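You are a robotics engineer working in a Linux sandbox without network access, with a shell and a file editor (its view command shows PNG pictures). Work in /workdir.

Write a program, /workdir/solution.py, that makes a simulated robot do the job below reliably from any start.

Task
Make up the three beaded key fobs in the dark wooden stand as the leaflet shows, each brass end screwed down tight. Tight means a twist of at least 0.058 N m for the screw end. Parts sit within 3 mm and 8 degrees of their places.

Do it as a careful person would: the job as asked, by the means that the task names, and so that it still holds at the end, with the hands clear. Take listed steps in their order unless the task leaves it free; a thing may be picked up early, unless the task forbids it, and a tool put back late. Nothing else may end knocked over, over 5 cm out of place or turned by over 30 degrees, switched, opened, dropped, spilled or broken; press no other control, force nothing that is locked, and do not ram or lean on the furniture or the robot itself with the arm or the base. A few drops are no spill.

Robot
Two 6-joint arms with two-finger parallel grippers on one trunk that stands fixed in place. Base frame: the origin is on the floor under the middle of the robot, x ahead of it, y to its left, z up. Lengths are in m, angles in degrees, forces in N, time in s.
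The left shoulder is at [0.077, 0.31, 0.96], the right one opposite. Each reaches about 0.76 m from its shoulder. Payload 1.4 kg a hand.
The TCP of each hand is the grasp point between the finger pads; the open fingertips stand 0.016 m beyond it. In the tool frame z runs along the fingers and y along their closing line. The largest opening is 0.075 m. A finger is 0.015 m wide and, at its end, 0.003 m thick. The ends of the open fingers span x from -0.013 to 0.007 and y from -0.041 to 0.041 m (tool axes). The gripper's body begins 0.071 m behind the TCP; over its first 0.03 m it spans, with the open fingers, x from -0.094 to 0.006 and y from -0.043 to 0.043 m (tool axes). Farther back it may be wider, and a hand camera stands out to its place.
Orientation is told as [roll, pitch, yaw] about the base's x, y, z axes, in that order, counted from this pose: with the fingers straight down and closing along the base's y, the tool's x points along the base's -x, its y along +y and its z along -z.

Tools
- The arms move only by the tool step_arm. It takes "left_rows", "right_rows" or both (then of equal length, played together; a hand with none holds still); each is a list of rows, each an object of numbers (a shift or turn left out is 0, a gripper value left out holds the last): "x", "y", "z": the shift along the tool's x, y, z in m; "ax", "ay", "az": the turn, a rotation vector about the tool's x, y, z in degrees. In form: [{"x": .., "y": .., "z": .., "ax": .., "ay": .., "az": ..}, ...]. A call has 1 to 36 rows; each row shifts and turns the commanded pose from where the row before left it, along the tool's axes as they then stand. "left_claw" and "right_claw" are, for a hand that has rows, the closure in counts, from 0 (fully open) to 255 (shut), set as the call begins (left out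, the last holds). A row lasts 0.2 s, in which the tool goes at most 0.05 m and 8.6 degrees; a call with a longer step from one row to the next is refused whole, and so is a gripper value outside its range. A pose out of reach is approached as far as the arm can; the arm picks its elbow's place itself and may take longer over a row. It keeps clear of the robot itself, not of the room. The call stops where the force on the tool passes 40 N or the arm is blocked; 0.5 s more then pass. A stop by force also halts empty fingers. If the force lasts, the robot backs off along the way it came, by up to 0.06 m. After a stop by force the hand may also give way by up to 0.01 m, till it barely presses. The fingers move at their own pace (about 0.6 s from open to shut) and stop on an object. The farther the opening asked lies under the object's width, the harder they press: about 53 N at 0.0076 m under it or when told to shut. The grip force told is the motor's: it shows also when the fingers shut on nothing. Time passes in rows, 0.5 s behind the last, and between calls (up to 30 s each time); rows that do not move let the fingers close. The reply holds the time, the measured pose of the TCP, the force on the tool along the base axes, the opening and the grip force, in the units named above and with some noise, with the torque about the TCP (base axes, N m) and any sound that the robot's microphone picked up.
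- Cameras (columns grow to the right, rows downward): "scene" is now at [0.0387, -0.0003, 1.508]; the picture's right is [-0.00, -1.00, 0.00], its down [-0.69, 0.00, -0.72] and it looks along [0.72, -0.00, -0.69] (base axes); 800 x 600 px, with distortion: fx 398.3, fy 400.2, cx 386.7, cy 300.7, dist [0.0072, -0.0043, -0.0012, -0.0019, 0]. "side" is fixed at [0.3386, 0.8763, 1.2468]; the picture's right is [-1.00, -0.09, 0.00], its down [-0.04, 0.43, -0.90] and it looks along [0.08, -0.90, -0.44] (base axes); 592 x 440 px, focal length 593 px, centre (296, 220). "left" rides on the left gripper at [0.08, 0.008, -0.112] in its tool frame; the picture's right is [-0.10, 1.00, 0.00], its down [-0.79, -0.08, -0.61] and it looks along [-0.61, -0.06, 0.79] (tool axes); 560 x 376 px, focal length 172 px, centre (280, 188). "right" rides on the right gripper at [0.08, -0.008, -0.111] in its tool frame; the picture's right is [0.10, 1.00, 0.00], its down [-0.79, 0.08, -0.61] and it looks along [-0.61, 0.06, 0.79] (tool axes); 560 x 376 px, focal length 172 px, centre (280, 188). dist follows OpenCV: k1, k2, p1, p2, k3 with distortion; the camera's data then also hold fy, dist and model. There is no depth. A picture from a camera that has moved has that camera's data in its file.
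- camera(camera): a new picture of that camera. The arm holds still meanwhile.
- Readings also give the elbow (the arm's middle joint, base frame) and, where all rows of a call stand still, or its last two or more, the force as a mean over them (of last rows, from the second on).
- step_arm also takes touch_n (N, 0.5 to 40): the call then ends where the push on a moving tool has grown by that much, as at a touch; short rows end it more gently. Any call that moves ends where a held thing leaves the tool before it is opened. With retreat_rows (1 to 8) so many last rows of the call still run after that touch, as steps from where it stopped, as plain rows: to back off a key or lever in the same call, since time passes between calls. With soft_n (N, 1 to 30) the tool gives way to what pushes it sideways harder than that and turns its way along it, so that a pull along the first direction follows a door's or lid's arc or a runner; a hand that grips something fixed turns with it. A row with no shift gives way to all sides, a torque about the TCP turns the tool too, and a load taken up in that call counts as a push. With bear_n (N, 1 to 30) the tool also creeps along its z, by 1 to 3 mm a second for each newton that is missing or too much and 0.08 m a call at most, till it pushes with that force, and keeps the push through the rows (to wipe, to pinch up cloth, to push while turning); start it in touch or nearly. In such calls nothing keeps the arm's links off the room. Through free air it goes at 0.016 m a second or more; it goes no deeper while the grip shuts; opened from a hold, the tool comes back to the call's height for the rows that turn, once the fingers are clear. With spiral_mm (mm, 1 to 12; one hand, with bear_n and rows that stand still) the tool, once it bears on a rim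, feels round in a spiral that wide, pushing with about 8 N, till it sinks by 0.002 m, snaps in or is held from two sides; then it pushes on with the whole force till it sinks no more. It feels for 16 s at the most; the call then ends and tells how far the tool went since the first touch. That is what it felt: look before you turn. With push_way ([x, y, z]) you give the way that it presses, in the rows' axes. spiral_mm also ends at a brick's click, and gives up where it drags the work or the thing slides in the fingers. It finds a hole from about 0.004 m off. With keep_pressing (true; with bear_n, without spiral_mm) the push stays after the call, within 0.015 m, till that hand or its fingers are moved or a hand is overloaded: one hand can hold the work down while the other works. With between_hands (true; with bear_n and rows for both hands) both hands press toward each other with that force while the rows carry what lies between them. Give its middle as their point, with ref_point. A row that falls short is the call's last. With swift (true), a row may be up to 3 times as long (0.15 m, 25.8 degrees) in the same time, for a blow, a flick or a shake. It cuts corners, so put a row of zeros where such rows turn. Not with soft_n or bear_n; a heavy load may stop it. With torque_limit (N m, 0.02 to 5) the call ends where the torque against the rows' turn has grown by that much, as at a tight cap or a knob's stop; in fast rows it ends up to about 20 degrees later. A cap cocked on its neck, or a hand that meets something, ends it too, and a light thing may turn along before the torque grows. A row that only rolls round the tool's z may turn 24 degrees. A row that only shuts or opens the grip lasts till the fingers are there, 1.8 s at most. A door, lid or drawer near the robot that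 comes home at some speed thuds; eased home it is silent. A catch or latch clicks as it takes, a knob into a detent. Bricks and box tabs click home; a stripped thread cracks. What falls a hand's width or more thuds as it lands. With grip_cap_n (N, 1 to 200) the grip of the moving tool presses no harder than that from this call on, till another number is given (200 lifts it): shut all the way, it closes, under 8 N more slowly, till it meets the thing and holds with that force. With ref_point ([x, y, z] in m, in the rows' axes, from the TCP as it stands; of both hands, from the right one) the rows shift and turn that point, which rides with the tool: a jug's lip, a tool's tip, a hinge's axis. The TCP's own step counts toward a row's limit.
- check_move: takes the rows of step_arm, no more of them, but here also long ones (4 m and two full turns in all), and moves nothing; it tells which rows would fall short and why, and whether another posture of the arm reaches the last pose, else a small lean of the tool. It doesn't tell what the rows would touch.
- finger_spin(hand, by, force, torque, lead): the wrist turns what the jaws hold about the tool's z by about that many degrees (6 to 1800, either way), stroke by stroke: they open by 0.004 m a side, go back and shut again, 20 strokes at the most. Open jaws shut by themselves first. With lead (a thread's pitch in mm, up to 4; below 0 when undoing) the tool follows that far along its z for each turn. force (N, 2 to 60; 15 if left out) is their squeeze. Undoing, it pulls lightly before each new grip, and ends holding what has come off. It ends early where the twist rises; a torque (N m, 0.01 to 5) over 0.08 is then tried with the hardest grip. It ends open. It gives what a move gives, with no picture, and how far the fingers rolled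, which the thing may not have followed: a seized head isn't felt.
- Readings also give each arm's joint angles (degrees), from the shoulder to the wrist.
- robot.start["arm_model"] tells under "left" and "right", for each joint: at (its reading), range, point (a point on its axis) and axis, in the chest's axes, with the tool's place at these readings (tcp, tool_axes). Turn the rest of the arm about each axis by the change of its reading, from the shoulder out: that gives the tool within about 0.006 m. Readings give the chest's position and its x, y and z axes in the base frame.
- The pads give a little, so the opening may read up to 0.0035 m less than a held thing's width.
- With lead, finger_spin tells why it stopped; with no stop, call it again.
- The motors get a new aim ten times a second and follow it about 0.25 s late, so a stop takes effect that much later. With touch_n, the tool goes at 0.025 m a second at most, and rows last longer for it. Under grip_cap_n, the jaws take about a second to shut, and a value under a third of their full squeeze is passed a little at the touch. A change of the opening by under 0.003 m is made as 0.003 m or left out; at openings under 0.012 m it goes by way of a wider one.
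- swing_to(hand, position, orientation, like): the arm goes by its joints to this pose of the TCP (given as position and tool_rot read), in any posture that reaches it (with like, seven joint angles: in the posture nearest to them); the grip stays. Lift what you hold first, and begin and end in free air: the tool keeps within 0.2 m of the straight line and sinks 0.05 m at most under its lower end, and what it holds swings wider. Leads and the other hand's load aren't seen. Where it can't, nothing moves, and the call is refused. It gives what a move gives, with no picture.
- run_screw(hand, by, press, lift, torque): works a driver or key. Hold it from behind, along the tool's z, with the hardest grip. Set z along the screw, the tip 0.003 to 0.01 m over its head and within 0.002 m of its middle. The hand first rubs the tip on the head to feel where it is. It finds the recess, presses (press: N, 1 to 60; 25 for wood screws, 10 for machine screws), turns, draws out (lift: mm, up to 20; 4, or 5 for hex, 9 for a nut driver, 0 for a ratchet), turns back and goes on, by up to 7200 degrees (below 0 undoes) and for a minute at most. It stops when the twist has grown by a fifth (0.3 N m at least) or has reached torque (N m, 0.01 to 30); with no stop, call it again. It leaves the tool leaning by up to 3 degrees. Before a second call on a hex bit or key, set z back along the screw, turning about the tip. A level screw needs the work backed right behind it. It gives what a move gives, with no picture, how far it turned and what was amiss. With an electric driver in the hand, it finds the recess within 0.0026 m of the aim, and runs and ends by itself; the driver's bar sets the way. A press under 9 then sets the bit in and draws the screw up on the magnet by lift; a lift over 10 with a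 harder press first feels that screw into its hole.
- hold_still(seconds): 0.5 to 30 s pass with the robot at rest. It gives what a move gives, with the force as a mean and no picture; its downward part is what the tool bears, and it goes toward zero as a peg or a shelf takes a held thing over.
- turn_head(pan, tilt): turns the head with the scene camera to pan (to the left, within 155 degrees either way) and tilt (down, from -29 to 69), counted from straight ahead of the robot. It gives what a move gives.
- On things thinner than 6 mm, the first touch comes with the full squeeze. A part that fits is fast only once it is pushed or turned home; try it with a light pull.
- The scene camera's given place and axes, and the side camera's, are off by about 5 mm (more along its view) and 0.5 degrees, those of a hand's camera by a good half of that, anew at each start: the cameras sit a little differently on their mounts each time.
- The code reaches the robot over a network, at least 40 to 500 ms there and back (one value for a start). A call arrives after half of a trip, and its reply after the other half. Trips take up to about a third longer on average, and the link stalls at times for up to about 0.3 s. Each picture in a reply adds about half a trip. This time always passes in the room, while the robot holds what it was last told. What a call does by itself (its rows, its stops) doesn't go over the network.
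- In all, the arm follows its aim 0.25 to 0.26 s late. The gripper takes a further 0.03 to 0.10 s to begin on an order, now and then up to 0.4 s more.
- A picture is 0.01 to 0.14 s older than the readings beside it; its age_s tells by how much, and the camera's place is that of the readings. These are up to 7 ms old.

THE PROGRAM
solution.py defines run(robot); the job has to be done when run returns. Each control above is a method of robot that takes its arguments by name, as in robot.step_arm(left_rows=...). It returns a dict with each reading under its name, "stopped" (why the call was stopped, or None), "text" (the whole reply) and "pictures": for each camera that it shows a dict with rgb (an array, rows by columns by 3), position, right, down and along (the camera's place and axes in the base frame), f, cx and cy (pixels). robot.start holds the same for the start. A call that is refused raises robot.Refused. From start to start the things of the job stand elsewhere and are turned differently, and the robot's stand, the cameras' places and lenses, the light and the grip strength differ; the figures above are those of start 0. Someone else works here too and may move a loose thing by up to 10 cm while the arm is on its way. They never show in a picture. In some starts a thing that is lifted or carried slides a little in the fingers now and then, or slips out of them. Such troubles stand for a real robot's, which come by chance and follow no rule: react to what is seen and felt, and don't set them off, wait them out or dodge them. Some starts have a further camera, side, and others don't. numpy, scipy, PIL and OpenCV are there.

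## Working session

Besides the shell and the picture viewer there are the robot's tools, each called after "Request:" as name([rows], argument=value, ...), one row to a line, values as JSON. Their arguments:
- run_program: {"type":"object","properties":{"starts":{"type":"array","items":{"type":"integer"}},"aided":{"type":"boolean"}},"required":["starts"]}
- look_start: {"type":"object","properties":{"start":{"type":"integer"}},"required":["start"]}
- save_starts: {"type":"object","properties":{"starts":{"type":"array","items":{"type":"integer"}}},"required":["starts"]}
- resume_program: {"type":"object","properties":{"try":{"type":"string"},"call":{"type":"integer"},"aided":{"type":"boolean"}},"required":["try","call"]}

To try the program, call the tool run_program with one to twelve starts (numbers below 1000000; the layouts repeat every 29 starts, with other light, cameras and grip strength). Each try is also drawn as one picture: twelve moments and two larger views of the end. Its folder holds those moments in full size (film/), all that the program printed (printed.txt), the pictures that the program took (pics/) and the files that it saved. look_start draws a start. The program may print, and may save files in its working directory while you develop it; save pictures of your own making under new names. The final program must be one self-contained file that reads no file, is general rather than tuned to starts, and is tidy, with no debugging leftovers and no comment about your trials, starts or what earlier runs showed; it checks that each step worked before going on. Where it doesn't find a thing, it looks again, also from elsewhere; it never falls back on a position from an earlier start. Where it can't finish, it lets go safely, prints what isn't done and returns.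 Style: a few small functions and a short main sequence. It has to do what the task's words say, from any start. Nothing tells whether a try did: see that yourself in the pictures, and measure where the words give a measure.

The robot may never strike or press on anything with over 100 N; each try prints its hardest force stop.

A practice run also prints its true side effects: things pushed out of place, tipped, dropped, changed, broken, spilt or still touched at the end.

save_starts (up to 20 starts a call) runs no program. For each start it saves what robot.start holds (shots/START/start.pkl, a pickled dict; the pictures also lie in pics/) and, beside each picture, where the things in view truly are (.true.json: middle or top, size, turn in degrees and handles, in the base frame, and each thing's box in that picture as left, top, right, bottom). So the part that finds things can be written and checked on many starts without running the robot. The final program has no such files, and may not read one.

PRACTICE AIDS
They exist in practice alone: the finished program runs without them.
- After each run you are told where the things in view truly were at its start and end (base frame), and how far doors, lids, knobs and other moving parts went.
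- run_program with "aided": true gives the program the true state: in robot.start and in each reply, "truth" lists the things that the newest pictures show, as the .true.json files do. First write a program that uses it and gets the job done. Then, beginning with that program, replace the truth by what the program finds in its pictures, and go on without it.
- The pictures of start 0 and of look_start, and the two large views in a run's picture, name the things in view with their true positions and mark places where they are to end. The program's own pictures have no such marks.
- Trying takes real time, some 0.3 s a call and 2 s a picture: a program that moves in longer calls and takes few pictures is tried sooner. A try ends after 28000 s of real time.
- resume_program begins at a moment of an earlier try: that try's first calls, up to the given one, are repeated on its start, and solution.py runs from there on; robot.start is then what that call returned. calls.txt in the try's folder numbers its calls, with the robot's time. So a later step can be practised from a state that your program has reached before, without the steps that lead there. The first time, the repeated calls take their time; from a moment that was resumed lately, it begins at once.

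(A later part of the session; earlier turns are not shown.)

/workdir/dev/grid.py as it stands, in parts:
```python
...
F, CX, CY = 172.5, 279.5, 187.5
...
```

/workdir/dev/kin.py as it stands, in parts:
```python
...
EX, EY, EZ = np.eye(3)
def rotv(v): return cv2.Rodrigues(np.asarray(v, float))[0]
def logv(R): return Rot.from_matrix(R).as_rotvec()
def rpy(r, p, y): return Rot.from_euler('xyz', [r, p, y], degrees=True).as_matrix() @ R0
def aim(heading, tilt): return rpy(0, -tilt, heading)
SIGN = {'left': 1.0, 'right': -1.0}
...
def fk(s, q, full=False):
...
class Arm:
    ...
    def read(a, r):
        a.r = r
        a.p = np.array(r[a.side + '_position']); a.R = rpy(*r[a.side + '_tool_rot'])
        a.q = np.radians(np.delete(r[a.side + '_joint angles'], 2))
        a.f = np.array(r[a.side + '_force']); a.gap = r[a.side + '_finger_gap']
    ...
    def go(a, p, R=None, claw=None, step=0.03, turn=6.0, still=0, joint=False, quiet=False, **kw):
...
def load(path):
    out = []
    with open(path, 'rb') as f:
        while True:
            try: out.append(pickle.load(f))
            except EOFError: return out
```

```bash
cd /workdir; export OMP_NUM_THREADS=1; cat > v/a.py <<'EOF'
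import sys; sys.path.insert(0,'dev')
from kin import *
L=load('runs/005_start0/log.pkl')
print(L[0]['read']['text']); print({k:v for k,v in L[0]['pic'].items() if k!='rgb'})
for l in L:
    r=l['read']; print(l['tag'],r['right_position'],r['right_tool_rot'],r['right_joint angles'],r['right_force'],r['right_torque'])
EOF
python3 v/a.py; head -20 runs/005_start0/calls.txt
```

```text
time_s: 9.1
left_position: [0.2187, 0.3019, 0.9508]
left_tool_rot: [-0.1, 0.1, 0.0]
left_force: [1.4, 0.8, 0.1]
left_torque: [-0.04, 0.01, -0.01]
left_finger_gap: 0.075
left_finger_force: 0.0
left_joint angles: [-0.6, -14.9, 0.0, 124.1, 70.9, 89.9, -0.6]
left_elbow: [0.0122, 0.2989, 1.215]
right_position: [0.5508, -0.1185, 0.8826]
right_tool_rot: [0.3, -35.0, 19.8]
right_force: [-8.1, -3.5, 0.0]
right_torque: [0.05, -0.05, 0.0]
right_finger_gap: 0.075
right_finger_force: 0.3
right_joint angles: [20.3, 36.8, 0.0, 82.4, 25.9, 90.0, 0.4]
right_elbow: [0.227, -0.238, 1.171]
right joints allow a turn about the tool's z of: [120.0, -120.0]
chest position: [-0.0001, -0.0001, 0.9599]
chest axes: [[1.0, 0.0, 0.0], [0.0, 1.0, 0.0], [0.0, 0.0, 1.0]]
head pan, tilt: [-0.2, 44.0]
{'position': array([ 0.4316, -0.17  ,  0.9283]), 'right': array([-0.4148,  0.9085, -0.0511]), 'down': array([0.2503, 0.168 , 0.9535]), 'along': array([ 0.8749,  0.3827, -0.297 ]), 'f': 172.5, 'cx': 280.0, 'cy': 188.0, 'age_s': 0.046}
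now [0.5508, -0.1185, 0.8826] [0.3, -35.0, 19.8] [20.3, 36.8, 0.0, 82.4, 25.9, 90.0, 0.4] [-8.1, -3.5, 0.0] [0.05, -0.05, 0.0]
again [0.5508, -0.1185, 0.8826] [0.3, -35.0, 19.8] [20.3, 36.8, 0.0, 82.4, 25.9, 90.0, 0.4] [-8.1, -3.5, 0.0] [0.05, -0.05, 0.0]
held [0.5513, -0.1176, 0.8833] [0.3, -35.3, 19.8] [20.3, 36.7, 0.0, 82.3, 25.7, 90.0, 0.4] [0.2, -0.2, 0.5] [0.02, 0.0, -0.02]
[1. 0. 0.] [0.5555, -0.1175, 0.8835] [0.3, -35.3, 19.7] [20.2, 37.6, 0.0, 80.9, 26.2, 89.9, 0.4] [-1.6, -1.3, 0.2] [0.01, 0.0, -0.01]
[1. 0. 0.] [0.5609, -0.1178, 0.8818] [0.3, -35.4, 19.7] [19.9, 38.8, 0.0, 79.4, 26.5, 89.8, 0.2] [-2.1, -0.7, -0.8] [0.01, -0.02, -0.02]
[-1. -0. -0.] [0.5568, -0.1188, 0.8775] [0.3, -34.7, 19.7] [20.0, 38.6, 0.0, 80.4, 26.3, 89.9, 0.2] [1.7, 0.1, -0.3] [0.04, -0.01, -0.02]
[-1. -0. -0.] [0.5508, -0.1202, 0.8771] [0.3, -34.6, 19.8] [20.1, 37.4, 0.0, 82.4, 25.6, 89.9, 0.2] [2.4, 0.9, -0.6] [-0.03, 0.04, 0.01]
[0. 1. 0.] [0.5496, -0.1168, 0.8771] [0.3, -34.6, 19.8] [20.5, 37.4, 0.0, 82.4, 25.6, 90.0, 0.5] [-0.1, -0.6, -0.5] [0.01, 0.03, -0.01]
[0. 1. 0.] [0.5498, -0.1115, 0.8794] [0.4, -34.9, 19.9] [21.1, 37.4, 0.0, 82.0, 25.7, 90.3, 1.0] [-0.5, -0.4, 0.2] [0.0, 0.0, 0.03]
[-0. -1. -0.] [0.5504, -0.1145, 0.8792] [0.4, -34.8, 19.7] [20.7, 37.4, 0.0, 82.1, 25.7, 90.2, 0.8] [2.7, 1.8, -0.4] [-0.01, 0.03, -0.06]
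[-0. -1. -0.] [0.5509, -0.1203, 0.8787] [0.3, -34.7, 19.7] [20.0, 37.2, 0.0, 82.5, 25.6, 89.9, 0.3] [1.7, 1.0, 0.5] [-0.02, 0.04, -0.07]
[0. 0. 1.] [0.5496, -0.1212, 0.8825] [0.3, -34.6, 19.7] [20.0, 36.6, 0.0, 82.4, 26.3, 89.9, 0.3] [-0.1, 0.4, -0.4] [0.02, -0.02, -0.02]
[0. 0. 1.] [0.5494, -0.1214, 0.8859] [0.3, -34.5, 19.7] [20.0, 36.5, 0.0, 81.9, 27.1, 89.9, 0.3] [-0.6, -0.1, -1.0] [0.03, -0.02, -0.01]
[-0. -0. -1.] [0.5508, -0.1209, 0.8858] [0.3, -34.9, 19.7] [20.0, 36.5, 0.0, 82.0, 26.5, 89.9, 0.3] [1.1, 1.0, 0.1] [-0.04, 0.01, 0.01]
[-0. -0. -1.] [0.5517, -0.1207, 0.8843] [0.3, -35.2, 19.7] [20.0, 36.5, 0.0, 82.4, 25.9, 89.9, 0.3] [-0.2, 1.1, 0.8] [-0.01, 0.02, -0.01]
now [0.4963, -0.0498, 0.8984] [0.1, -25.0, 39.7] [29.2, 40.4, 0.0, 69.2, 45.7, 85.5, -9.6] [-7.5, -4.5, -1.6] [0.03, -0.05, 0.05]
again [0.4963, -0.0498, 0.8984] [0.1, -25.0, 39.7] [29.2, 40.4, 0.0, 69.2, 45.7, 85.5, -9.6] [-7.5, -4.5, -1.6] [0.03, -0.05, 0.05]
held [0.4966, -0.0499, 0.8991] [0.1, -25.1, 39.7] [29.1, 40.4, 0.0, 69.1, 45.7, 85.4, -9.6] [-1.7, -0.8, -0.9] [0.01, -0.03, 0.0]
[1. 0. 0.] [0.5025, -0.049, 0.8995] [0.0, -25.2, 39.9] [28.9, 41.8, 0.0, 66.7, 46.7, 85.4, -9.9] [0.0, 0.2, 1.0] [0.0, -0.01, -0.01]
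[1. 0. 0.] [0.5069, -0.0498, 0.8987] [0.0, -25.1, 39.9] [28.6, 42.8, 0.0, 65.2, 47.3, 85.2, -10.3] [-1.8, -1.9, -0.5] [-0.01, -0.01, 0.0]
[-1. -0. -0.] [0.5024, -0.0507, 0.8935] [0.1, -24.3, 40.0] [28.7, 42.6, 0.0, 66.5, 47.0, 85.3, -10.3] [3.2, 1.4, 0.0] [-0.01, 0.01, 0.02]
[-1. -0. -0.] [0.4977, -0.0516, 0.8933] [0.2, -24.4, 40.0] [28.9, 41.3, 0.0, 68.8, 45.9, 85.3, -10.1] [2.3, 1.0, -0.2] [-0.01, 0.02, 0.07]
[0. 1. 0.] [0.4971, -0.0459, 0.8966] [0.2, -25.0, 40.0] [29.5, 41.3, 0.0, 68.2, 46.0, 85.4, -9.6] [-1.7, -1.7, -0.5] [-0.02, 0.0, 0.02]
[0. 1. 0.] [0.4981, -0.0413, 0.8998] [0.1, -25.3, 40.1] [29.9, 41.6, 0.0, 67.0, 46.5, 85.5, -9.2] [-1.8, -1.6, -0.1] [0.0, -0.01, 0.01]
[-0. -1. -0.] [0.4982, -0.0445, 0.8981] [0.2, -25.0, 39.9] [29.6, 41.6, 0.0, 67.3, 46.5, 85.5, -9.4] [0.4, 0.8, 0.9] [-0.02, 0.0, -0.02]
[-0. -1. -0.] [0.497, -0.0511, 0.8936] [0.2, -24.3, 39.8] [29.0, 41.4, 0.0, 68.5, 46.3, 85.4, -9.8] [1.7, 1.5, -0.3] [-0.05, 0.06, -0.05]
[0. 0. 1.] [0.4966, -0.0511, 0.8979] [0.2, -24.4, 39.8] [29.0, 41.0, 0.0, 68.2, 46.8, 85.4, -9.8] [0.1, -1.1, 0.1] [-0.01, -0.01, -0.01]
[0. 0. 1.] [0.4963, -0.0509, 0.9033] [0.2, -24.5, 39.8] [29.0, 40.8, 0.0, 67.4, 47.8, 85.4, -9.8] [0.0, -0.4, -1.4] [0.0, -0.01, -0.06]
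[-0. -0. -1.] [0.4981, -0.0504, 0.9035] [0.1, -24.8, 39.8] [29.0, 40.8, 0.0, 67.4, 47.4, 85.4, -9.8] [-1.5, 0.2, 0.0] [0.0, -0.03, -0.04]
[-0. -0. -1.] [0.4986, -0.0504, 0.8992] [0.1, -25.0, 39.8] [29.0, 40.9, 0.0, 68.3, 46.2, 85.4, -9.8] [-0.7, -0.2, 0.3] [0.01, 0.0, -0.02]
1 2.2 s step_arm
2 5.1 s step_arm
3 9.1 s step_arm
4 9.3 s camera
5 9.5 s camera
6 11.2 s hold_still
7 11.4 s camera
8 12.9 s step_arm
9 13.0 s camera
10 14.6 s step_arm
11 14.7 s camera
12 16.3 s step_arm
13 16.4 s camera
14 17.9 s step_arm
15 18.1 s camera
16 19.6 s step_arm
17 19.8 s camera
18 21.4 s step_arm
19 21.5 s camera
20 23.0 s step_arm
```

```bash
cd /workdir; export OMP_NUM_THREADS=1; cat > dev/e4.py <<'EOF'
def run(robot):
    L, R = Arm(robot, 'left'), Arm(robot, 'right')
    rng = np.random.default_rng(0)
    for a in (L, R): a.go([0.22, 0.3 * a.s, 0.95], aim(0, 0), joint=True, quiet=True)
    L.go([0.6, 0.15, 0.9], aim(-15, 40), joint=True, still=3); R.go([0.52, -0.1, 0.92], aim(20, 25), joint=True, still=3)
    qc = {a: a.q.copy() for a in (L, R)}; q0 = {a: a.q.copy() for a in (L, R)}; out = []
    for i in range(70):
        arg = {}
        for a in (L, R):
            p, Rt = fk(a.s, qc[a])
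            qc[a] = qc[a] + np.radians(rng.normal(0, 0.5, 6) * (rng.random(6) < 0.8)) - 0.2 * (qc[a] - q0[a])
            p1, R1 = fk(a.s, qc[a])
            arg[a.side + '_rows'] = [dict(zip(['x', 'y', 'z', 'ax', 'ay', 'az'], map(float, [*(Rt.T @ (p1 - p)), *np.degrees(logv(Rt.T @ R1))])))] + [{'x': 0.0}] * (i % 2) * 2
        r = robot.step_arm(**arg); r2 = robot.hold_still(seconds=0.6)
        out.append((qc[L].copy(), qc[R].copy(), r, r2))
    pickle.dump(out, open('steps.pkl', 'wb'))
EOF
cat dev/kin.py dev/e4.py > solution.py
```

```text
(no output)
```

Request:
run_program(starts=[0,11], aided=true)

```text
start 0: the program ran to its end; ended at 178 s after 144 calls; force stops 0; side effects: none; picture: runs/006_start0/film.png
truly, at the start (base frame, m): bead bar middle [0.472, 0.06, 0.789], turned -85.0 degrees; bead bar middle [0.476, 0.01, 0.789], turned -85.0 degrees; bead bar middle [0.481, -0.04, 0.789], turned -85.0 degrees; black disc bead middle [0.558, 0.319, 0.749], turned 65.0 degrees; orange barrel bead middle [0.449, -0.261, 0.751], turned 111.0 degrees; white disc bead middle [0.514, -0.285, 0.749], turned 111.0 degrees; orange barrel bead middle [0.469, -0.307, 0.751], turned 111.0 degrees; black disc bead middle [0.513, 0.336, 0.749], turned 65.0 degrees; blue barrel bead middle [0.494, -0.246, 0.751], turned 111.0 degrees; white barrel bead middle [0.536, 0.272, 0.751], turned 65.0 degrees; red barrel bead middle [0.494, 0.294, 0.751], turned 65.0 degrees; blue barrel bead middle [0.586, -0.204, 0.751], turned 111.0 degrees; green barrel bead middle [0.445, 0.312, 0.751], turned 65.0 degrees; yellow barrel bead middle [0.601, -0.254, 0.751], turned 111.0 degrees; brown barrel bead middle [0.605, 0.299, 0.751], turned 65.0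 degrees; green barrel bead middle [0.537, -0.225, 0.751], turned 111.0 degrees
truly, at the end (base frame, m): bead bar middle [0.472, 0.06, 0.789], turned -85.0 degrees; bead bar middle [0.476, 0.01, 0.789], turned -85.0 degrees; bead bar middle [0.481, -0.04, 0.789], turned -85.0 degrees; black disc bead middle [0.558, 0.319, 0.749], turned 65.0 degrees; orange barrel bead middle [0.449, -0.261, 0.751], turned 111.0 degrees; white disc bead middle [0.514, -0.285, 0.749], turned 111.0 degrees; orange barrel bead middle [0.469, -0.307, 0.751], turned 111.0 degrees; black disc bead middle [0.513, 0.336, 0.749], turned 65.0 degrees; blue barrel bead middle [0.494, -0.246, 0.751], turned 111.0 degrees; white barrel bead middle [0.536, 0.272, 0.751], turned 65.0 degrees; red barrel bead middle [0.494, 0.294, 0.751], turned 65.0 degrees; blue barrel bead middle [0.586, -0.204, 0.751], turned 111.0 degrees; green barrel bead middle [0.445, 0.312, 0.751], turned 65.0 degrees; yellow barrel bead middle [0.601, -0.254, 0.751], turned 111.0 degrees; brown barrel bead middle [0.605, 0.299, 0.751], turned 65.0 degrees; green barrel bead middle [0.537, -0.225, 0.751], turned 111.0 degrees
left cmd [0.6  0.15 0.9 ] err [1.2 0.7 1.5] rot [0.1 0.1 0.3] f [-2.   1.7 -0.8] gap 0.075 None t 10.1
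right cmd [ 0.52 -0.1   0.92] err [ 1.7 -3.6  3.2] rot [ 0.5 -0.3 -0.1] f [-1.7 -1.2 -0.5] gap 0.075 None t 14.8

start 11: the program ran to its end; ended at 227 s after 144 calls; force stops 0; side effects: none; picture: runs/006_start11/film.png
truly, at the start (base frame, m): bead bar middle [0.547, 0.116, 0.789], turned -81.0 degrees; bead bar middle [0.554, 0.066, 0.789], turned -81.0 degrees; bead bar middle [0.562, 0.017, 0.789], turned -81.0 degrees; black disc bead middle [0.573, 0.289, 0.749], turned 97.0 degrees; orange barrel bead middle [0.493, -0.303, 0.751], turned 122.0 degrees; white disc bead middle [0.562, -0.314, 0.749], turned 122.0 degrees; orange barrel bead middle [0.521, -0.344, 0.751], turned 122.0 degrees; black disc bead middle [0.526, 0.28, 0.749], turned 97.0 degrees; blue barrel bead middle [0.535, -0.28, 0.751], turned 122.0 degrees; white barrel bead middle [0.58, 0.238, 0.751], turned 97.0 degrees; red barrel bead middle [0.533, 0.234, 0.751], turned 97.0 degrees; blue barrel bead middle [0.616, -0.221, 0.751], turned 122.0 degrees; green barrel bead middle [0.482, 0.223, 0.751], turned 97.0 degrees; yellow barrel bead middle [0.641, -0.267, 0.751], turned 122.0 degrees; brown barrel bead middle [0.624, 0.298, 0.751], turned 97.0 degrees; green barrel bead middle [0.572, -0.251, 0.751], turned 122.0 degrees
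truly, at the end (base frame, m): bead bar middle [0.547, 0.116, 0.789], turned -81.0 degrees; bead bar middle [0.554, 0.066, 0.789], turned -81.0 degrees; bead bar middle [0.562, 0.017, 0.789], turned -81.0 degrees; black disc bead middle [0.573, 0.289, 0.749], turned 97.0 degrees; orange barrel bead middle [0.493, -0.303, 0.751], turned 122.0 degrees; white disc bead middle [0.562, -0.314, 0.749], turned 122.0 degrees; orange barrel bead middle [0.521, -0.344, 0.751], turned 122.0 degrees; black disc bead middle [0.526, 0.28, 0.749], turned 97.0 degrees; blue barrel bead middle [0.535, -0.28, 0.751], turned 122.0 degrees; white barrel bead middle [0.58, 0.238, 0.751], turned 97.0 degrees; red barrel bead middle [0.533, 0.234, 0.751], turned 97.0 degrees; blue barrel bead middle [0.616, -0.221, 0.751], turned 122.0 degrees; green barrel bead middle [0.482, 0.223, 0.751], turned 97.0 degrees; yellow barrel bead middle [0.641, -0.267, 0.751], turned 122.0 degrees; brown barrel bead middle [0.624, 0.298, 0.751], turned 97.0 degrees; green barrel bead middle [0.572, -0.251, 0.751], turned 122.0 degrees
left cmd [0.6  0.15 0.9 ] err [-1.4  2.3  1.4] rot [-0.1  0.   0.4] f [-1.3  0.3  0.9] gap 0.0751 None t 10.4
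right cmd [ 0.52 -0.1   0.92] err [ 1.1 -2.1  6.5] rot [ 0.4 -0.2 -0.1] f [-0.9  0.  -0.1] gap 0.0751 None t 15.3
```

```bash
cd /workdir; export OMP_NUM_THREADS=1; cat > v/a.py <<'EOF'
import sys; sys.path.insert(0,'dev')
from kin import *
from scipy.optimize import least_squares
def qread(r,side):
    s=SIGN[side]; q=np.radians(np.delete(r[side+'_joint angles'],2)); p=np.array(r[side+'_position']); R=rpy(*r[side+'_tool_rot'])
    p0,R0_,P,A=fk(s,q,True); J=np.vstack([np.cross(A,p0-P).T/0.00004,A.T/0.0005,np.eye(6)/0.0005]); e=np.r_[(p-p0)/0.00004,logv(R@R0_.T)/0.0005,np.zeros(6)]
    return q+np.linalg.lstsq(J,e,rcond=None)[0]
for st in (0,11):
  D=pickle.load(open(f'runs/006_start{st}/steps.pkl','rb'))
  for k,side in enumerate(SIGN):
    C=np.degrees([d[k] for d in D]); Q1=np.degrees([qread(d[2],side) for d in D]); Q=np.degrees([qread(d[3],side) for d in D])
    print(st,side,'settle even',np.abs(Q-Q1)[::2].mean(0).round(3),'odd',np.abs(Q-Q1)[1::2].mean(0).round(3))
    for j in range(6):
        def res(x): return (np.clip(Q[:-1,j],C[1:,j]+x[0]-x[1],C[1:,j]+x[0]+x[1])-Q[1:,j])
        r=least_squares(res,[np.mean(Q[:,j]-C[:,j]),0.2]); print('  J',j,r.x.round(3),r.fun.std().round(3))
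    if st==0 and k==0:
        for i in range(1,40): print((C[i]-C[i-1]).round(2),(Q[i]-Q[i-1]).round(2),(Q[i]-C[i]).round(2))
EOF
python3 v/a.py
```

```text
0 left settle even [0.022 0.02  0.016 0.023 0.026 0.015] odd [0.008 0.011 0.013 0.009 0.008 0.004]
  J 0 [0.102 0.075] 0.069
  J 1 [0.25  0.373] 0.148
  J 2 [-0.033  0.151] 0.34
  J 3 [-0.265  0.152] 0.237
  J 4 [-0.006  0.141] 0.15
  J 5 [-0.034  0.103] 0.129
[ 0.44  0.06 -0.44 -0.46 -0.23  0.07] [ 0.4   0.12 -0.28 -0.61 -0.18  0.17] [-0.07  0.22 -0.08 -0.34  0.04  0.02]
[ 0.8   0.66  0.2  -0.51  0.04  0.28] [ 1.    0.36  0.22 -0.37  0.06  0.34] [ 0.12 -0.08 -0.06 -0.2   0.06  0.09]
[ 0.24 -0.44  0.89 -0.47 -0.29  0.36] [ 0.17  0.02  0.46 -0.23 -0.25  0.38] [ 0.05  0.38 -0.49  0.04  0.1   0.11]
[-0.23 -0.34 -0.87  0.29  0.35  0.32] [-0.09 -0.09 -0.21 -0.11  0.16 -0.  ] [ 0.19  0.63  0.17 -0.36 -0.08 -0.21]
[ 0.13  0.45  0.02 -0.48  0.03 -0.63] [-0.03  0.03 -0.16 -0.35 -0.11 -0.41] [ 0.03  0.21 -0.01 -0.22 -0.22  0.01]
[-0.1   0.09 -0.21 -0.62  0.02 -0.52] [ 0.09  0.16 -0.45 -0.55  0.52 -0.31] [ 0.21  0.28 -0.26 -0.15  0.28  0.22]
[-1.01 -0.08  0.02  0.99  0.02  0.45] [-1.02 -0.02  0.14  0.82 -0.18  0.22] [ 0.2   0.34 -0.13 -0.31  0.08 -0.01]
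[-0.72  0.48 -0.01  0.11  0.84 -0.74] [-0.87  0.07  0.49  0.16  0.29 -0.72] [ 0.06 -0.07  0.37 -0.26 -0.46  0.01]
[ 0.36 -0.17 -0.27 -0.2   1.38  0.01] [ 0.26 -0.03 -0.26 -0.33  1.38 -0.06] [-0.04  0.07  0.38 -0.39 -0.46 -0.06]
[-0.57  0.52  0.07  0.7  -0.67  0.93] [-0.28  0.11  0.45  0.22 -0.08  1.01] [ 0.24 -0.34  0.76 -0.88  0.13  0.02]
[ 0.12 -0.23  0.05 -0.17 -0.29 -0.14] [ 0.04  0.05 -0.32  0.22 -0.19 -0.33] [ 0.16 -0.05  0.39 -0.48  0.24 -0.17]
[-0.41 -0.19  0.04 -0.42 -0.95  0.21] [-0.29  0.05 -0.43  0.15 -0.93  0.39] [ 0.28  0.18 -0.09  0.09  0.26  0.02]
[-0.06  0.47 -0.52  0.77  0.04 -0.56] [-0.1   0.49 -0.99  0.88 -0.11 -0.6 ] [ 0.24  0.2  -0.56  0.2   0.11 -0.03]
[ 0.02 -0.24  0.14  0.69 -0.91 -0.56] [ 0.05 -0.09  0.7   0.02 -0.56 -0.5 ] [ 0.27  0.36  0.   -0.47  0.46  0.04]
[ 0.68 -0.88  1.11  0.43 -0.06 -0.34] [ 0.36 -0.85  1.27  0.59 -0.23 -0.41] [-0.05  0.39  0.16 -0.32  0.29 -0.03]
[ 0.11 -0.42 -0.35 -0.61  0.14 -0.36] [ 0.17 -0.23 -0.69 -0.28 -0.19 -0.37] [ 0.01  0.57 -0.17  0.02 -0.04 -0.03]
[ 0.6  -0.13  0.04  0.02  0.66  0.05] [ 0.56 -0.   -0.03  0.03  0.71  0.08] [-0.03  0.7  -0.24  0.03  0.01 -0.01]
[-0.54  0.57  0.22 -0.09 -0.02 -0.55] [-0.25 -0.    0.2  -0.24  0.08 -0.46] [ 0.27  0.13 -0.27 -0.13  0.11  0.08]
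[-0.4  -0.47  0.49 -0.03  0.38  0.31] [-0.57 -0.12  1.1  -0.41 -0.01  0.1 ] [ 0.09  0.48  0.34 -0.51 -0.27 -0.14]
[-0.45 -0.47 -0.19  0.29 -0.09  0.01] [-0.41 -0.19 -0.6   0.76  0.07 -0.04] [ 0.13  0.76 -0.06 -0.04 -0.11 -0.19]
[ 0.41 -0.68 -0.52  0.57  0.08  0.24] [ 0.2  -0.72 -0.68  0.55  0.03  0.22] [-0.08  0.73 -0.23 -0.07 -0.15 -0.21]
[-0.15  1.21  0.1  -0.21 -0.09  0.51] [ 0.04  0.33  0.39 -0.42  0.21  0.36] [ 0.11 -0.15  0.07 -0.28  0.15 -0.36]
[ 0.19  0.46 -0.32  0.06  0.14 -0.53] [ 0.03  0.82 -0.58  0.12 -0.28 -0.34] [-0.05  0.21 -0.19 -0.22 -0.27 -0.17]
[ 0.07  0.5  -0.51 -0.52  0.54  0.2 ] [ 0.16  0.26 -0.37 -0.39  0.79  0.25] [ 0.05 -0.04 -0.05 -0.1  -0.01 -0.12]
[ 0.07 -0.65 -0.66 -0.81 -0.18 -0.42] [ 0.07 -0.03 -1.07 -0.4  -0.2  -0.18] [ 0.05  0.58 -0.46  0.31 -0.03  0.12]
[ 0.85 -0.    0.28  0.58  0.28 -0.1 ] [ 0.8  -0.03  0.3   0.38  0.08 -0.3 ] [ 0.01  0.56 -0.44  0.11 -0.24 -0.08]
[-0.39 -0.31 -0.97  0.02 -0.86  0.27] [-0.23 -0.17 -0.64 -0.23 -0.6   0.12] [ 0.17  0.7  -0.1  -0.14  0.02 -0.23]
[ 0.56 -0.45  0.37 -0.06  0.02  0.38] [ 0.39 -0.4   0.    0.    0.08  0.51] [ 0.    0.75 -0.47 -0.08  0.09 -0.1 ]
[-1.07  0.15  0.29  0.03 -0.23 -0.01] [-1.   -0.1   0.41 -0.1  -0.36 -0.  ] [ 0.07  0.51 -0.35 -0.21 -0.03 -0.09]
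[-0.1  -0.9   0.51  0.44  0.26  0.6 ] [-0.   -0.61  0.4   0.41  0.25  0.21] [ 0.16  0.79 -0.45 -0.23 -0.04 -0.47]
[ 0.1  -0.23  0.13  0.54 -0.06 -0.94] [ 0.1  -0.31  0.26  0.25  0.02 -0.51] [ 0.16  0.71 -0.32 -0.52  0.04 -0.05]
[ 0.16  0.12  1.17 -0.17 -0.05  0.11] [ 0.07 -0.19  1.17  0.26 -0.09  0.29] [ 0.07  0.4  -0.32 -0.09 -0.    0.13]
[ 0.05  0.02 -0.47 -0.46  0.31  0.19] [ 0.02 -0.02 -0.28 -0.25  0.19 -0.03] [ 0.05  0.36 -0.13  0.12 -0.12 -0.09]
[ 0.41  0.39  0.83 -0.36  0.16 -0.06] [ 0.32  0.16  0.62 -0.59  0.1  -0.25] [-0.04  0.12 -0.34 -0.11 -0.18 -0.29]
[-0.5   0.24 -0.23  0.26 -0.14  0.16] [-0.26  0.01 -0.    0.06 -0.08  0.2 ] [ 0.2  -0.11 -0.11 -0.31 -0.12 -0.25]
[-0.1   0.21  0.12 -0.03 -0.53  0.13] [-0.21  0.28 -0.13  0.43 -0.63  0.17] [ 0.09 -0.04 -0.36  0.14 -0.22 -0.21]
[-0.15  0.42 -0.17  0.09 -0.    0.31] [ 0.    0.4  -0.02 -0.06  0.09  0.22] [ 0.24 -0.06 -0.21 -0.01 -0.12 -0.3 ]
[ 0.62 -0.47 -0.23  0.3  -0.15  0.6 ] [ 0.37  0.   -0.04  0.06  0.    0.6 ] [-0.02  0.42 -0.01 -0.25  0.03 -0.31]
[-0.11 -0.36 -0.09 -0.18 -0.66  0.25] [-0.11 -0.23 -0.09  0.21 -0.49  0.39] [-0.01  0.55 -0.01  0.14  0.2  -0.17]
0 right settle even [0.036 0.029 0.06  0.032 0.032 0.023] odd [0.004 0.009 0.01  0.009 0.001 0.002]
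  J 0 [0.284 0.127] 0.091
  J 1 [0.24  0.326] 0.134
  J 2 [-0.264  0.121] 0.345
  J 3 [0.157 0.064] 0.275
  J 4 [0.115 0.149] 0.11
  J 5 [0.138 0.104] 0.119
11 left settle even [0.036 0.027 0.025 0.034 0.041 0.025] odd [0.006 0.006 0.004 0.004 0.004 0.006]
  J 0 [0.111 0.131] 0.093
  J 1 [0.756 0.368] 0.142
  J 2 [-0.561  0.109] 0.277
  J 3 [-0.038  0.068] 0.233
  J 4 [-0.001  0.111] 0.152
  J 5 [-0.151  0.096] 0.13
11 right settle even [0.039 0.03  0.035 0.03  0.026 0.02 ] odd [0.006 0.008 0.01  0.007 0.007 0.005]
  J 0 [0.282 0.095] 0.093
  J 1 [-0.106  0.269] 0.106
  J 2 [1.091 0.138] 0.312
  J 3 [-0.848  0.158] 0.245
  J 4 [0.191 0.152] 0.105
  J 5 [0.144 0.153] 0.125
```

```bash
cd /workdir; export OMP_NUM_THREADS=1; cat > v/b.py <<'EOF'
exec(open('v/a.py').read().split('for st in')[0])
for st in (0,11):
  D=pickle.load(open(f'runs/006_start{st}/steps.pkl','rb'))
  for k,side in enumerate(SIGN):
    s=SIGN[side]
    C=np.array([fk(s,d[k])[0] for d in D])*1000; P=np.array([d[3][side+'_position'] for d in D])*1000
    h=np.arctan2(C[0,1]-300*s,C[0,0]-60); Z=rotv(EZ*h); C=C@Z; P=P@Z
    E=P-C; print(st,side,'mean',E.mean(0).round(2),'std',E.std(0).round(2),'lag1',[np.corrcoef(E[1:,a],E[:-1,a])[0,1].round(2) for a in range(3)])
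    X=np.c_[np.diff(C,axis=0),E[:-1],np.ones(len(C)-1)]; B=np.linalg.lstsq(X,E[1:],rcond=None)[0]; print(B.T.round(2),(E[1:]-X@B).std(0).round(2))
    if st==0 and k==0:
        for i in range(1,30): print((C[i]-C[i-1]).round(1),(P[i]-P[i-1]).round(1),E[i].round(1))
EOF
python3 v/b.py
```

```text
0 left mean [ 0.71 -0.92 -1.72] std [1.02 0.84 2.6 ] lag1 [np.float64(0.57), np.float64(0.24), np.float64(0.39)]
[[-0.1  -0.03 -0.04  0.5   0.07  0.02  0.43]
 [-0.02 -0.13  0.03  0.13  0.21 -0.06 -0.95]
 [ 0.3  -0.01 -0.49 -0.41 -0.04  0.51 -0.64]] [0.72 0.6  1.17]
[ 3.6 -5.   3.2] [ 3.3 -4.6  1.9] [ 1.4  0.8 -0.8]
[ 0.2 -8.  -6.5] [-0.2 -9.9 -4. ] [ 1.1 -1.1  1.6]
[-2.  -3.5 -0.6] [-1.3 -2.7 -2.7] [ 1.7 -0.3 -0.5]
[3.3 2.9 8.2] [1.5 1.3 2.4] [-0.1 -1.9 -6.3]
[ 1.2 -0.8 -3.3] [1.9 0.2 1.5] [ 0.6 -0.9 -1.5]
[3.1 1.4 1.8] [3.9 0.8 2.6] [ 1.4 -1.5 -0.7]
[-3.4  9.8 -1.5] [-3.5  9.5 -2.5] [ 1.3 -1.8 -1.7]
[-0.9 10.1 -4.7] [-2.9 10.  -4.2] [-0.6 -1.9 -1.2]
[2.1 0.4 3.8] [2.4 1.5 2.7] [-0.3 -0.9 -2.4]
[-3.5  2.9 -6.9] [-3.   1.8 -4.4] [ 0.2 -2.   0.2]
[ 0.7 -1.9  2.2] [ 0.6 -0.7  1.1] [ 0.1 -0.8 -0.9]
[1.6 1.1 2.3] [ 1.4 -0.1  2. ] [-0.1 -2.  -1.3]
[-1.   1.1 -2.7] [ 0.6  1.1 -0.2] [ 1.6 -2.   1.2]
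[-2.9 -2.4 -0. ] [-3.1 -1.8 -3.7] [ 1.3 -1.4 -2.4]
[-5.7 -6.6  0.4] [-7.  -3.9 -1.2] [-0.   1.3 -4. ]
[ 4.4 -0.4  7.4] [ 4.5 -1.9  7.1] [ 0.1 -0.2 -4.3]
[-0.1 -4.   0.9] [ 0.  -3.5  0.1] [ 0.3  0.3 -5.1]
[-1.3  5.7 -6.6] [-0.   3.  -0.7] [ 1.6 -2.4  0.8]
[-1.7  4.7  1.3] [-3.4  5.5 -5.1] [-0.2 -1.6 -5.7]
[0.2 4.1 5. ] [0.1 4.3 4. ] [-0.3 -1.5 -6.7]
[ 0.9 -4.   8.5] [ 1.8 -2.  10. ] [ 0.6  0.5 -5.2]
[ -0.8   0.8 -11.6] [-0.5 -0.  -4.8] [ 0.9 -0.4  1.6]
[ 0.7 -1.1 -2.4] [ 1.3 -0.9 -4.3] [ 1.4 -0.2 -0.3]
[ 3.7  0.8 -0.4] [2.8 0.6 0.8] [ 0.6 -0.4  0.9]
[ 6.6 -0.9 12.2] [ 6.3 -1.1  8.1] [ 0.4 -0.7 -3.2]
[-3.3 -7.5 -3. ] [-2.7 -7.5 -2.5] [ 1.  -0.7 -2.7]
[4.4 1.1 9.2] [3.8 0.4 6.2] [ 0.4 -1.4 -5.7]
[-1.  -5.8  2. ] [ 0.3 -4.1  3.8] [ 1.7  0.3 -3.9]
[-1.5  9.9 -3.4] [-1.4  9.  -1.6] [ 1.9 -0.7 -2.1]
0 right mean [ 0.21  1.9  -0.99] std [0.73 1.07 2.03] lag1 [np.float64(0.46), np.float64(0.52), np.float64(0.14)]
[[-0.05  0.02 -0.03  0.45  0.04 -0.02 -0.02]
 [-0.01 -0.17  0.    0.08  0.55  0.    0.87]
 [ 0.3  -0.01 -0.45 -0.4  -0.06  0.33 -0.55]] [0.58 0.57 1.18]
11 left mean [ 1.99 -0.77 -3.47] std [1.   1.23 2.85] lag1 [np.float64(0.33), np.float64(0.51), np.float64(0.42)]
[[-0.11  0.03 -0.06  0.33 -0.   -0.    1.3 ]
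 [-0.   -0.18  0.01  0.11  0.5   0.02 -0.56]
 [ 0.42  0.04 -0.52 -0.54 -0.24  0.55 -0.73]] [0.74 0.81 1.35]
11 right mean [-1.07  2.01 -4.13] std [0.79 1.05 2.1 ] lag1 [np.float64(0.39), np.float64(0.49), np.float64(0.08)]
[[-0.1   0.01 -0.02  0.36 -0.12 -0.06 -0.73]
 [-0.01 -0.17  0.01 -0.21  0.49  0.04  0.97]
 [ 0.26 -0.03 -0.48 -0.39 -0.1   0.32 -3.14]] [0.64 0.57 1.2 ]
```

```bash
cd /workdir; export OMP_NUM_THREADS=1; cat > v/b.py <<'EOF'
import sys; sys.path.insert(0,'dev')
from grid2 import *
G,off=pickle.load(open('v/H0.pkl','rb'))
O=np.array([-0.0514,-0.0916,0.741])
def orth(l,x0,x1,y0,y1,z,res):
    xs=np.arange(x1,x0,-res); ys=np.arange(y1,y0,-res); X=np.stack(np.broadcast_arrays(xs[:,None],ys[None,:],z),-1)
    d=(X-O-l['f']['c'])@l['f']['R']; uv=np.stack([CX+F*d[...,0]/d[...,2],CY+F*d[...,1]/d[...,2]],-1).astype(np.float32)
    im=cv2.remap(l['pic']['rgb'],uv[...,0],uv[...,1],cv2.INTER_CUBIC).astype(np.float32); ok=(d[...,2]>0)&(uv[...,0]>0)&(uv[...,0]<559)&(uv[...,1]>190)&(uv[...,1]<375)
    im[~ok]=np.nan; return im
out=[]
for z in (0.762,0.765,0.768):
    sel=[l for l in G if np.linalg.norm(l['f']['c']+O-[0.6,0,0.76])<0.33]
    out.append(np.nanmedian([orth(l,0.41,0.66,-0.16,0.16,z,0.0005) for l in sel],0))
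print(len(sel))
cv2.imwrite('v/a.png',np.nan_to_num(np.hstack(out)*1.3).clip(0,255).astype(np.uint8)[...,::-1])
EOF
python3 v/b.py 2>/dev/null
```

```text
13
```

View /workdir/v/a.png

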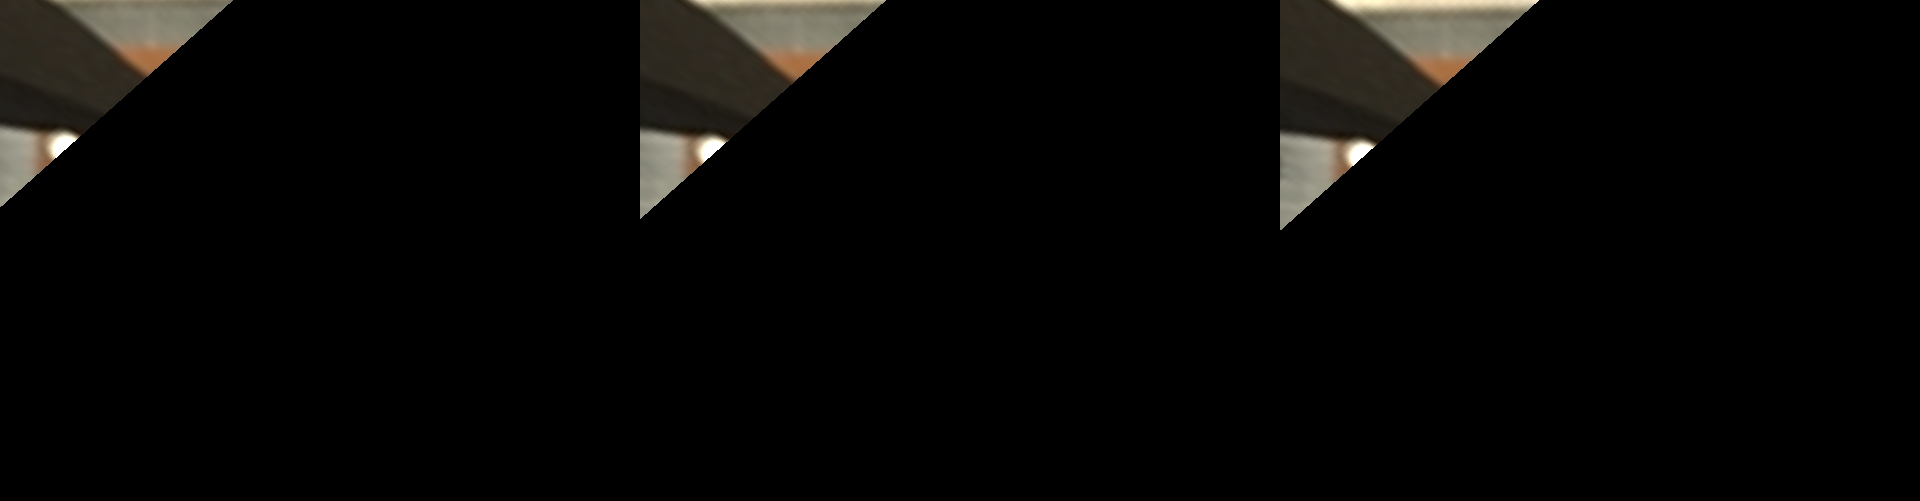

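```bash
cd /workdir; export OMP_NUM_THREADS=1; sed -i 's/(uv\[...,1\]>190)&(uv\[...,1\]<375)/(uv[...,1]>0)\&(uv[...,1]<165)/' v/b.py; python3 v/b.py 2>/dev/null
```

```text
13
```

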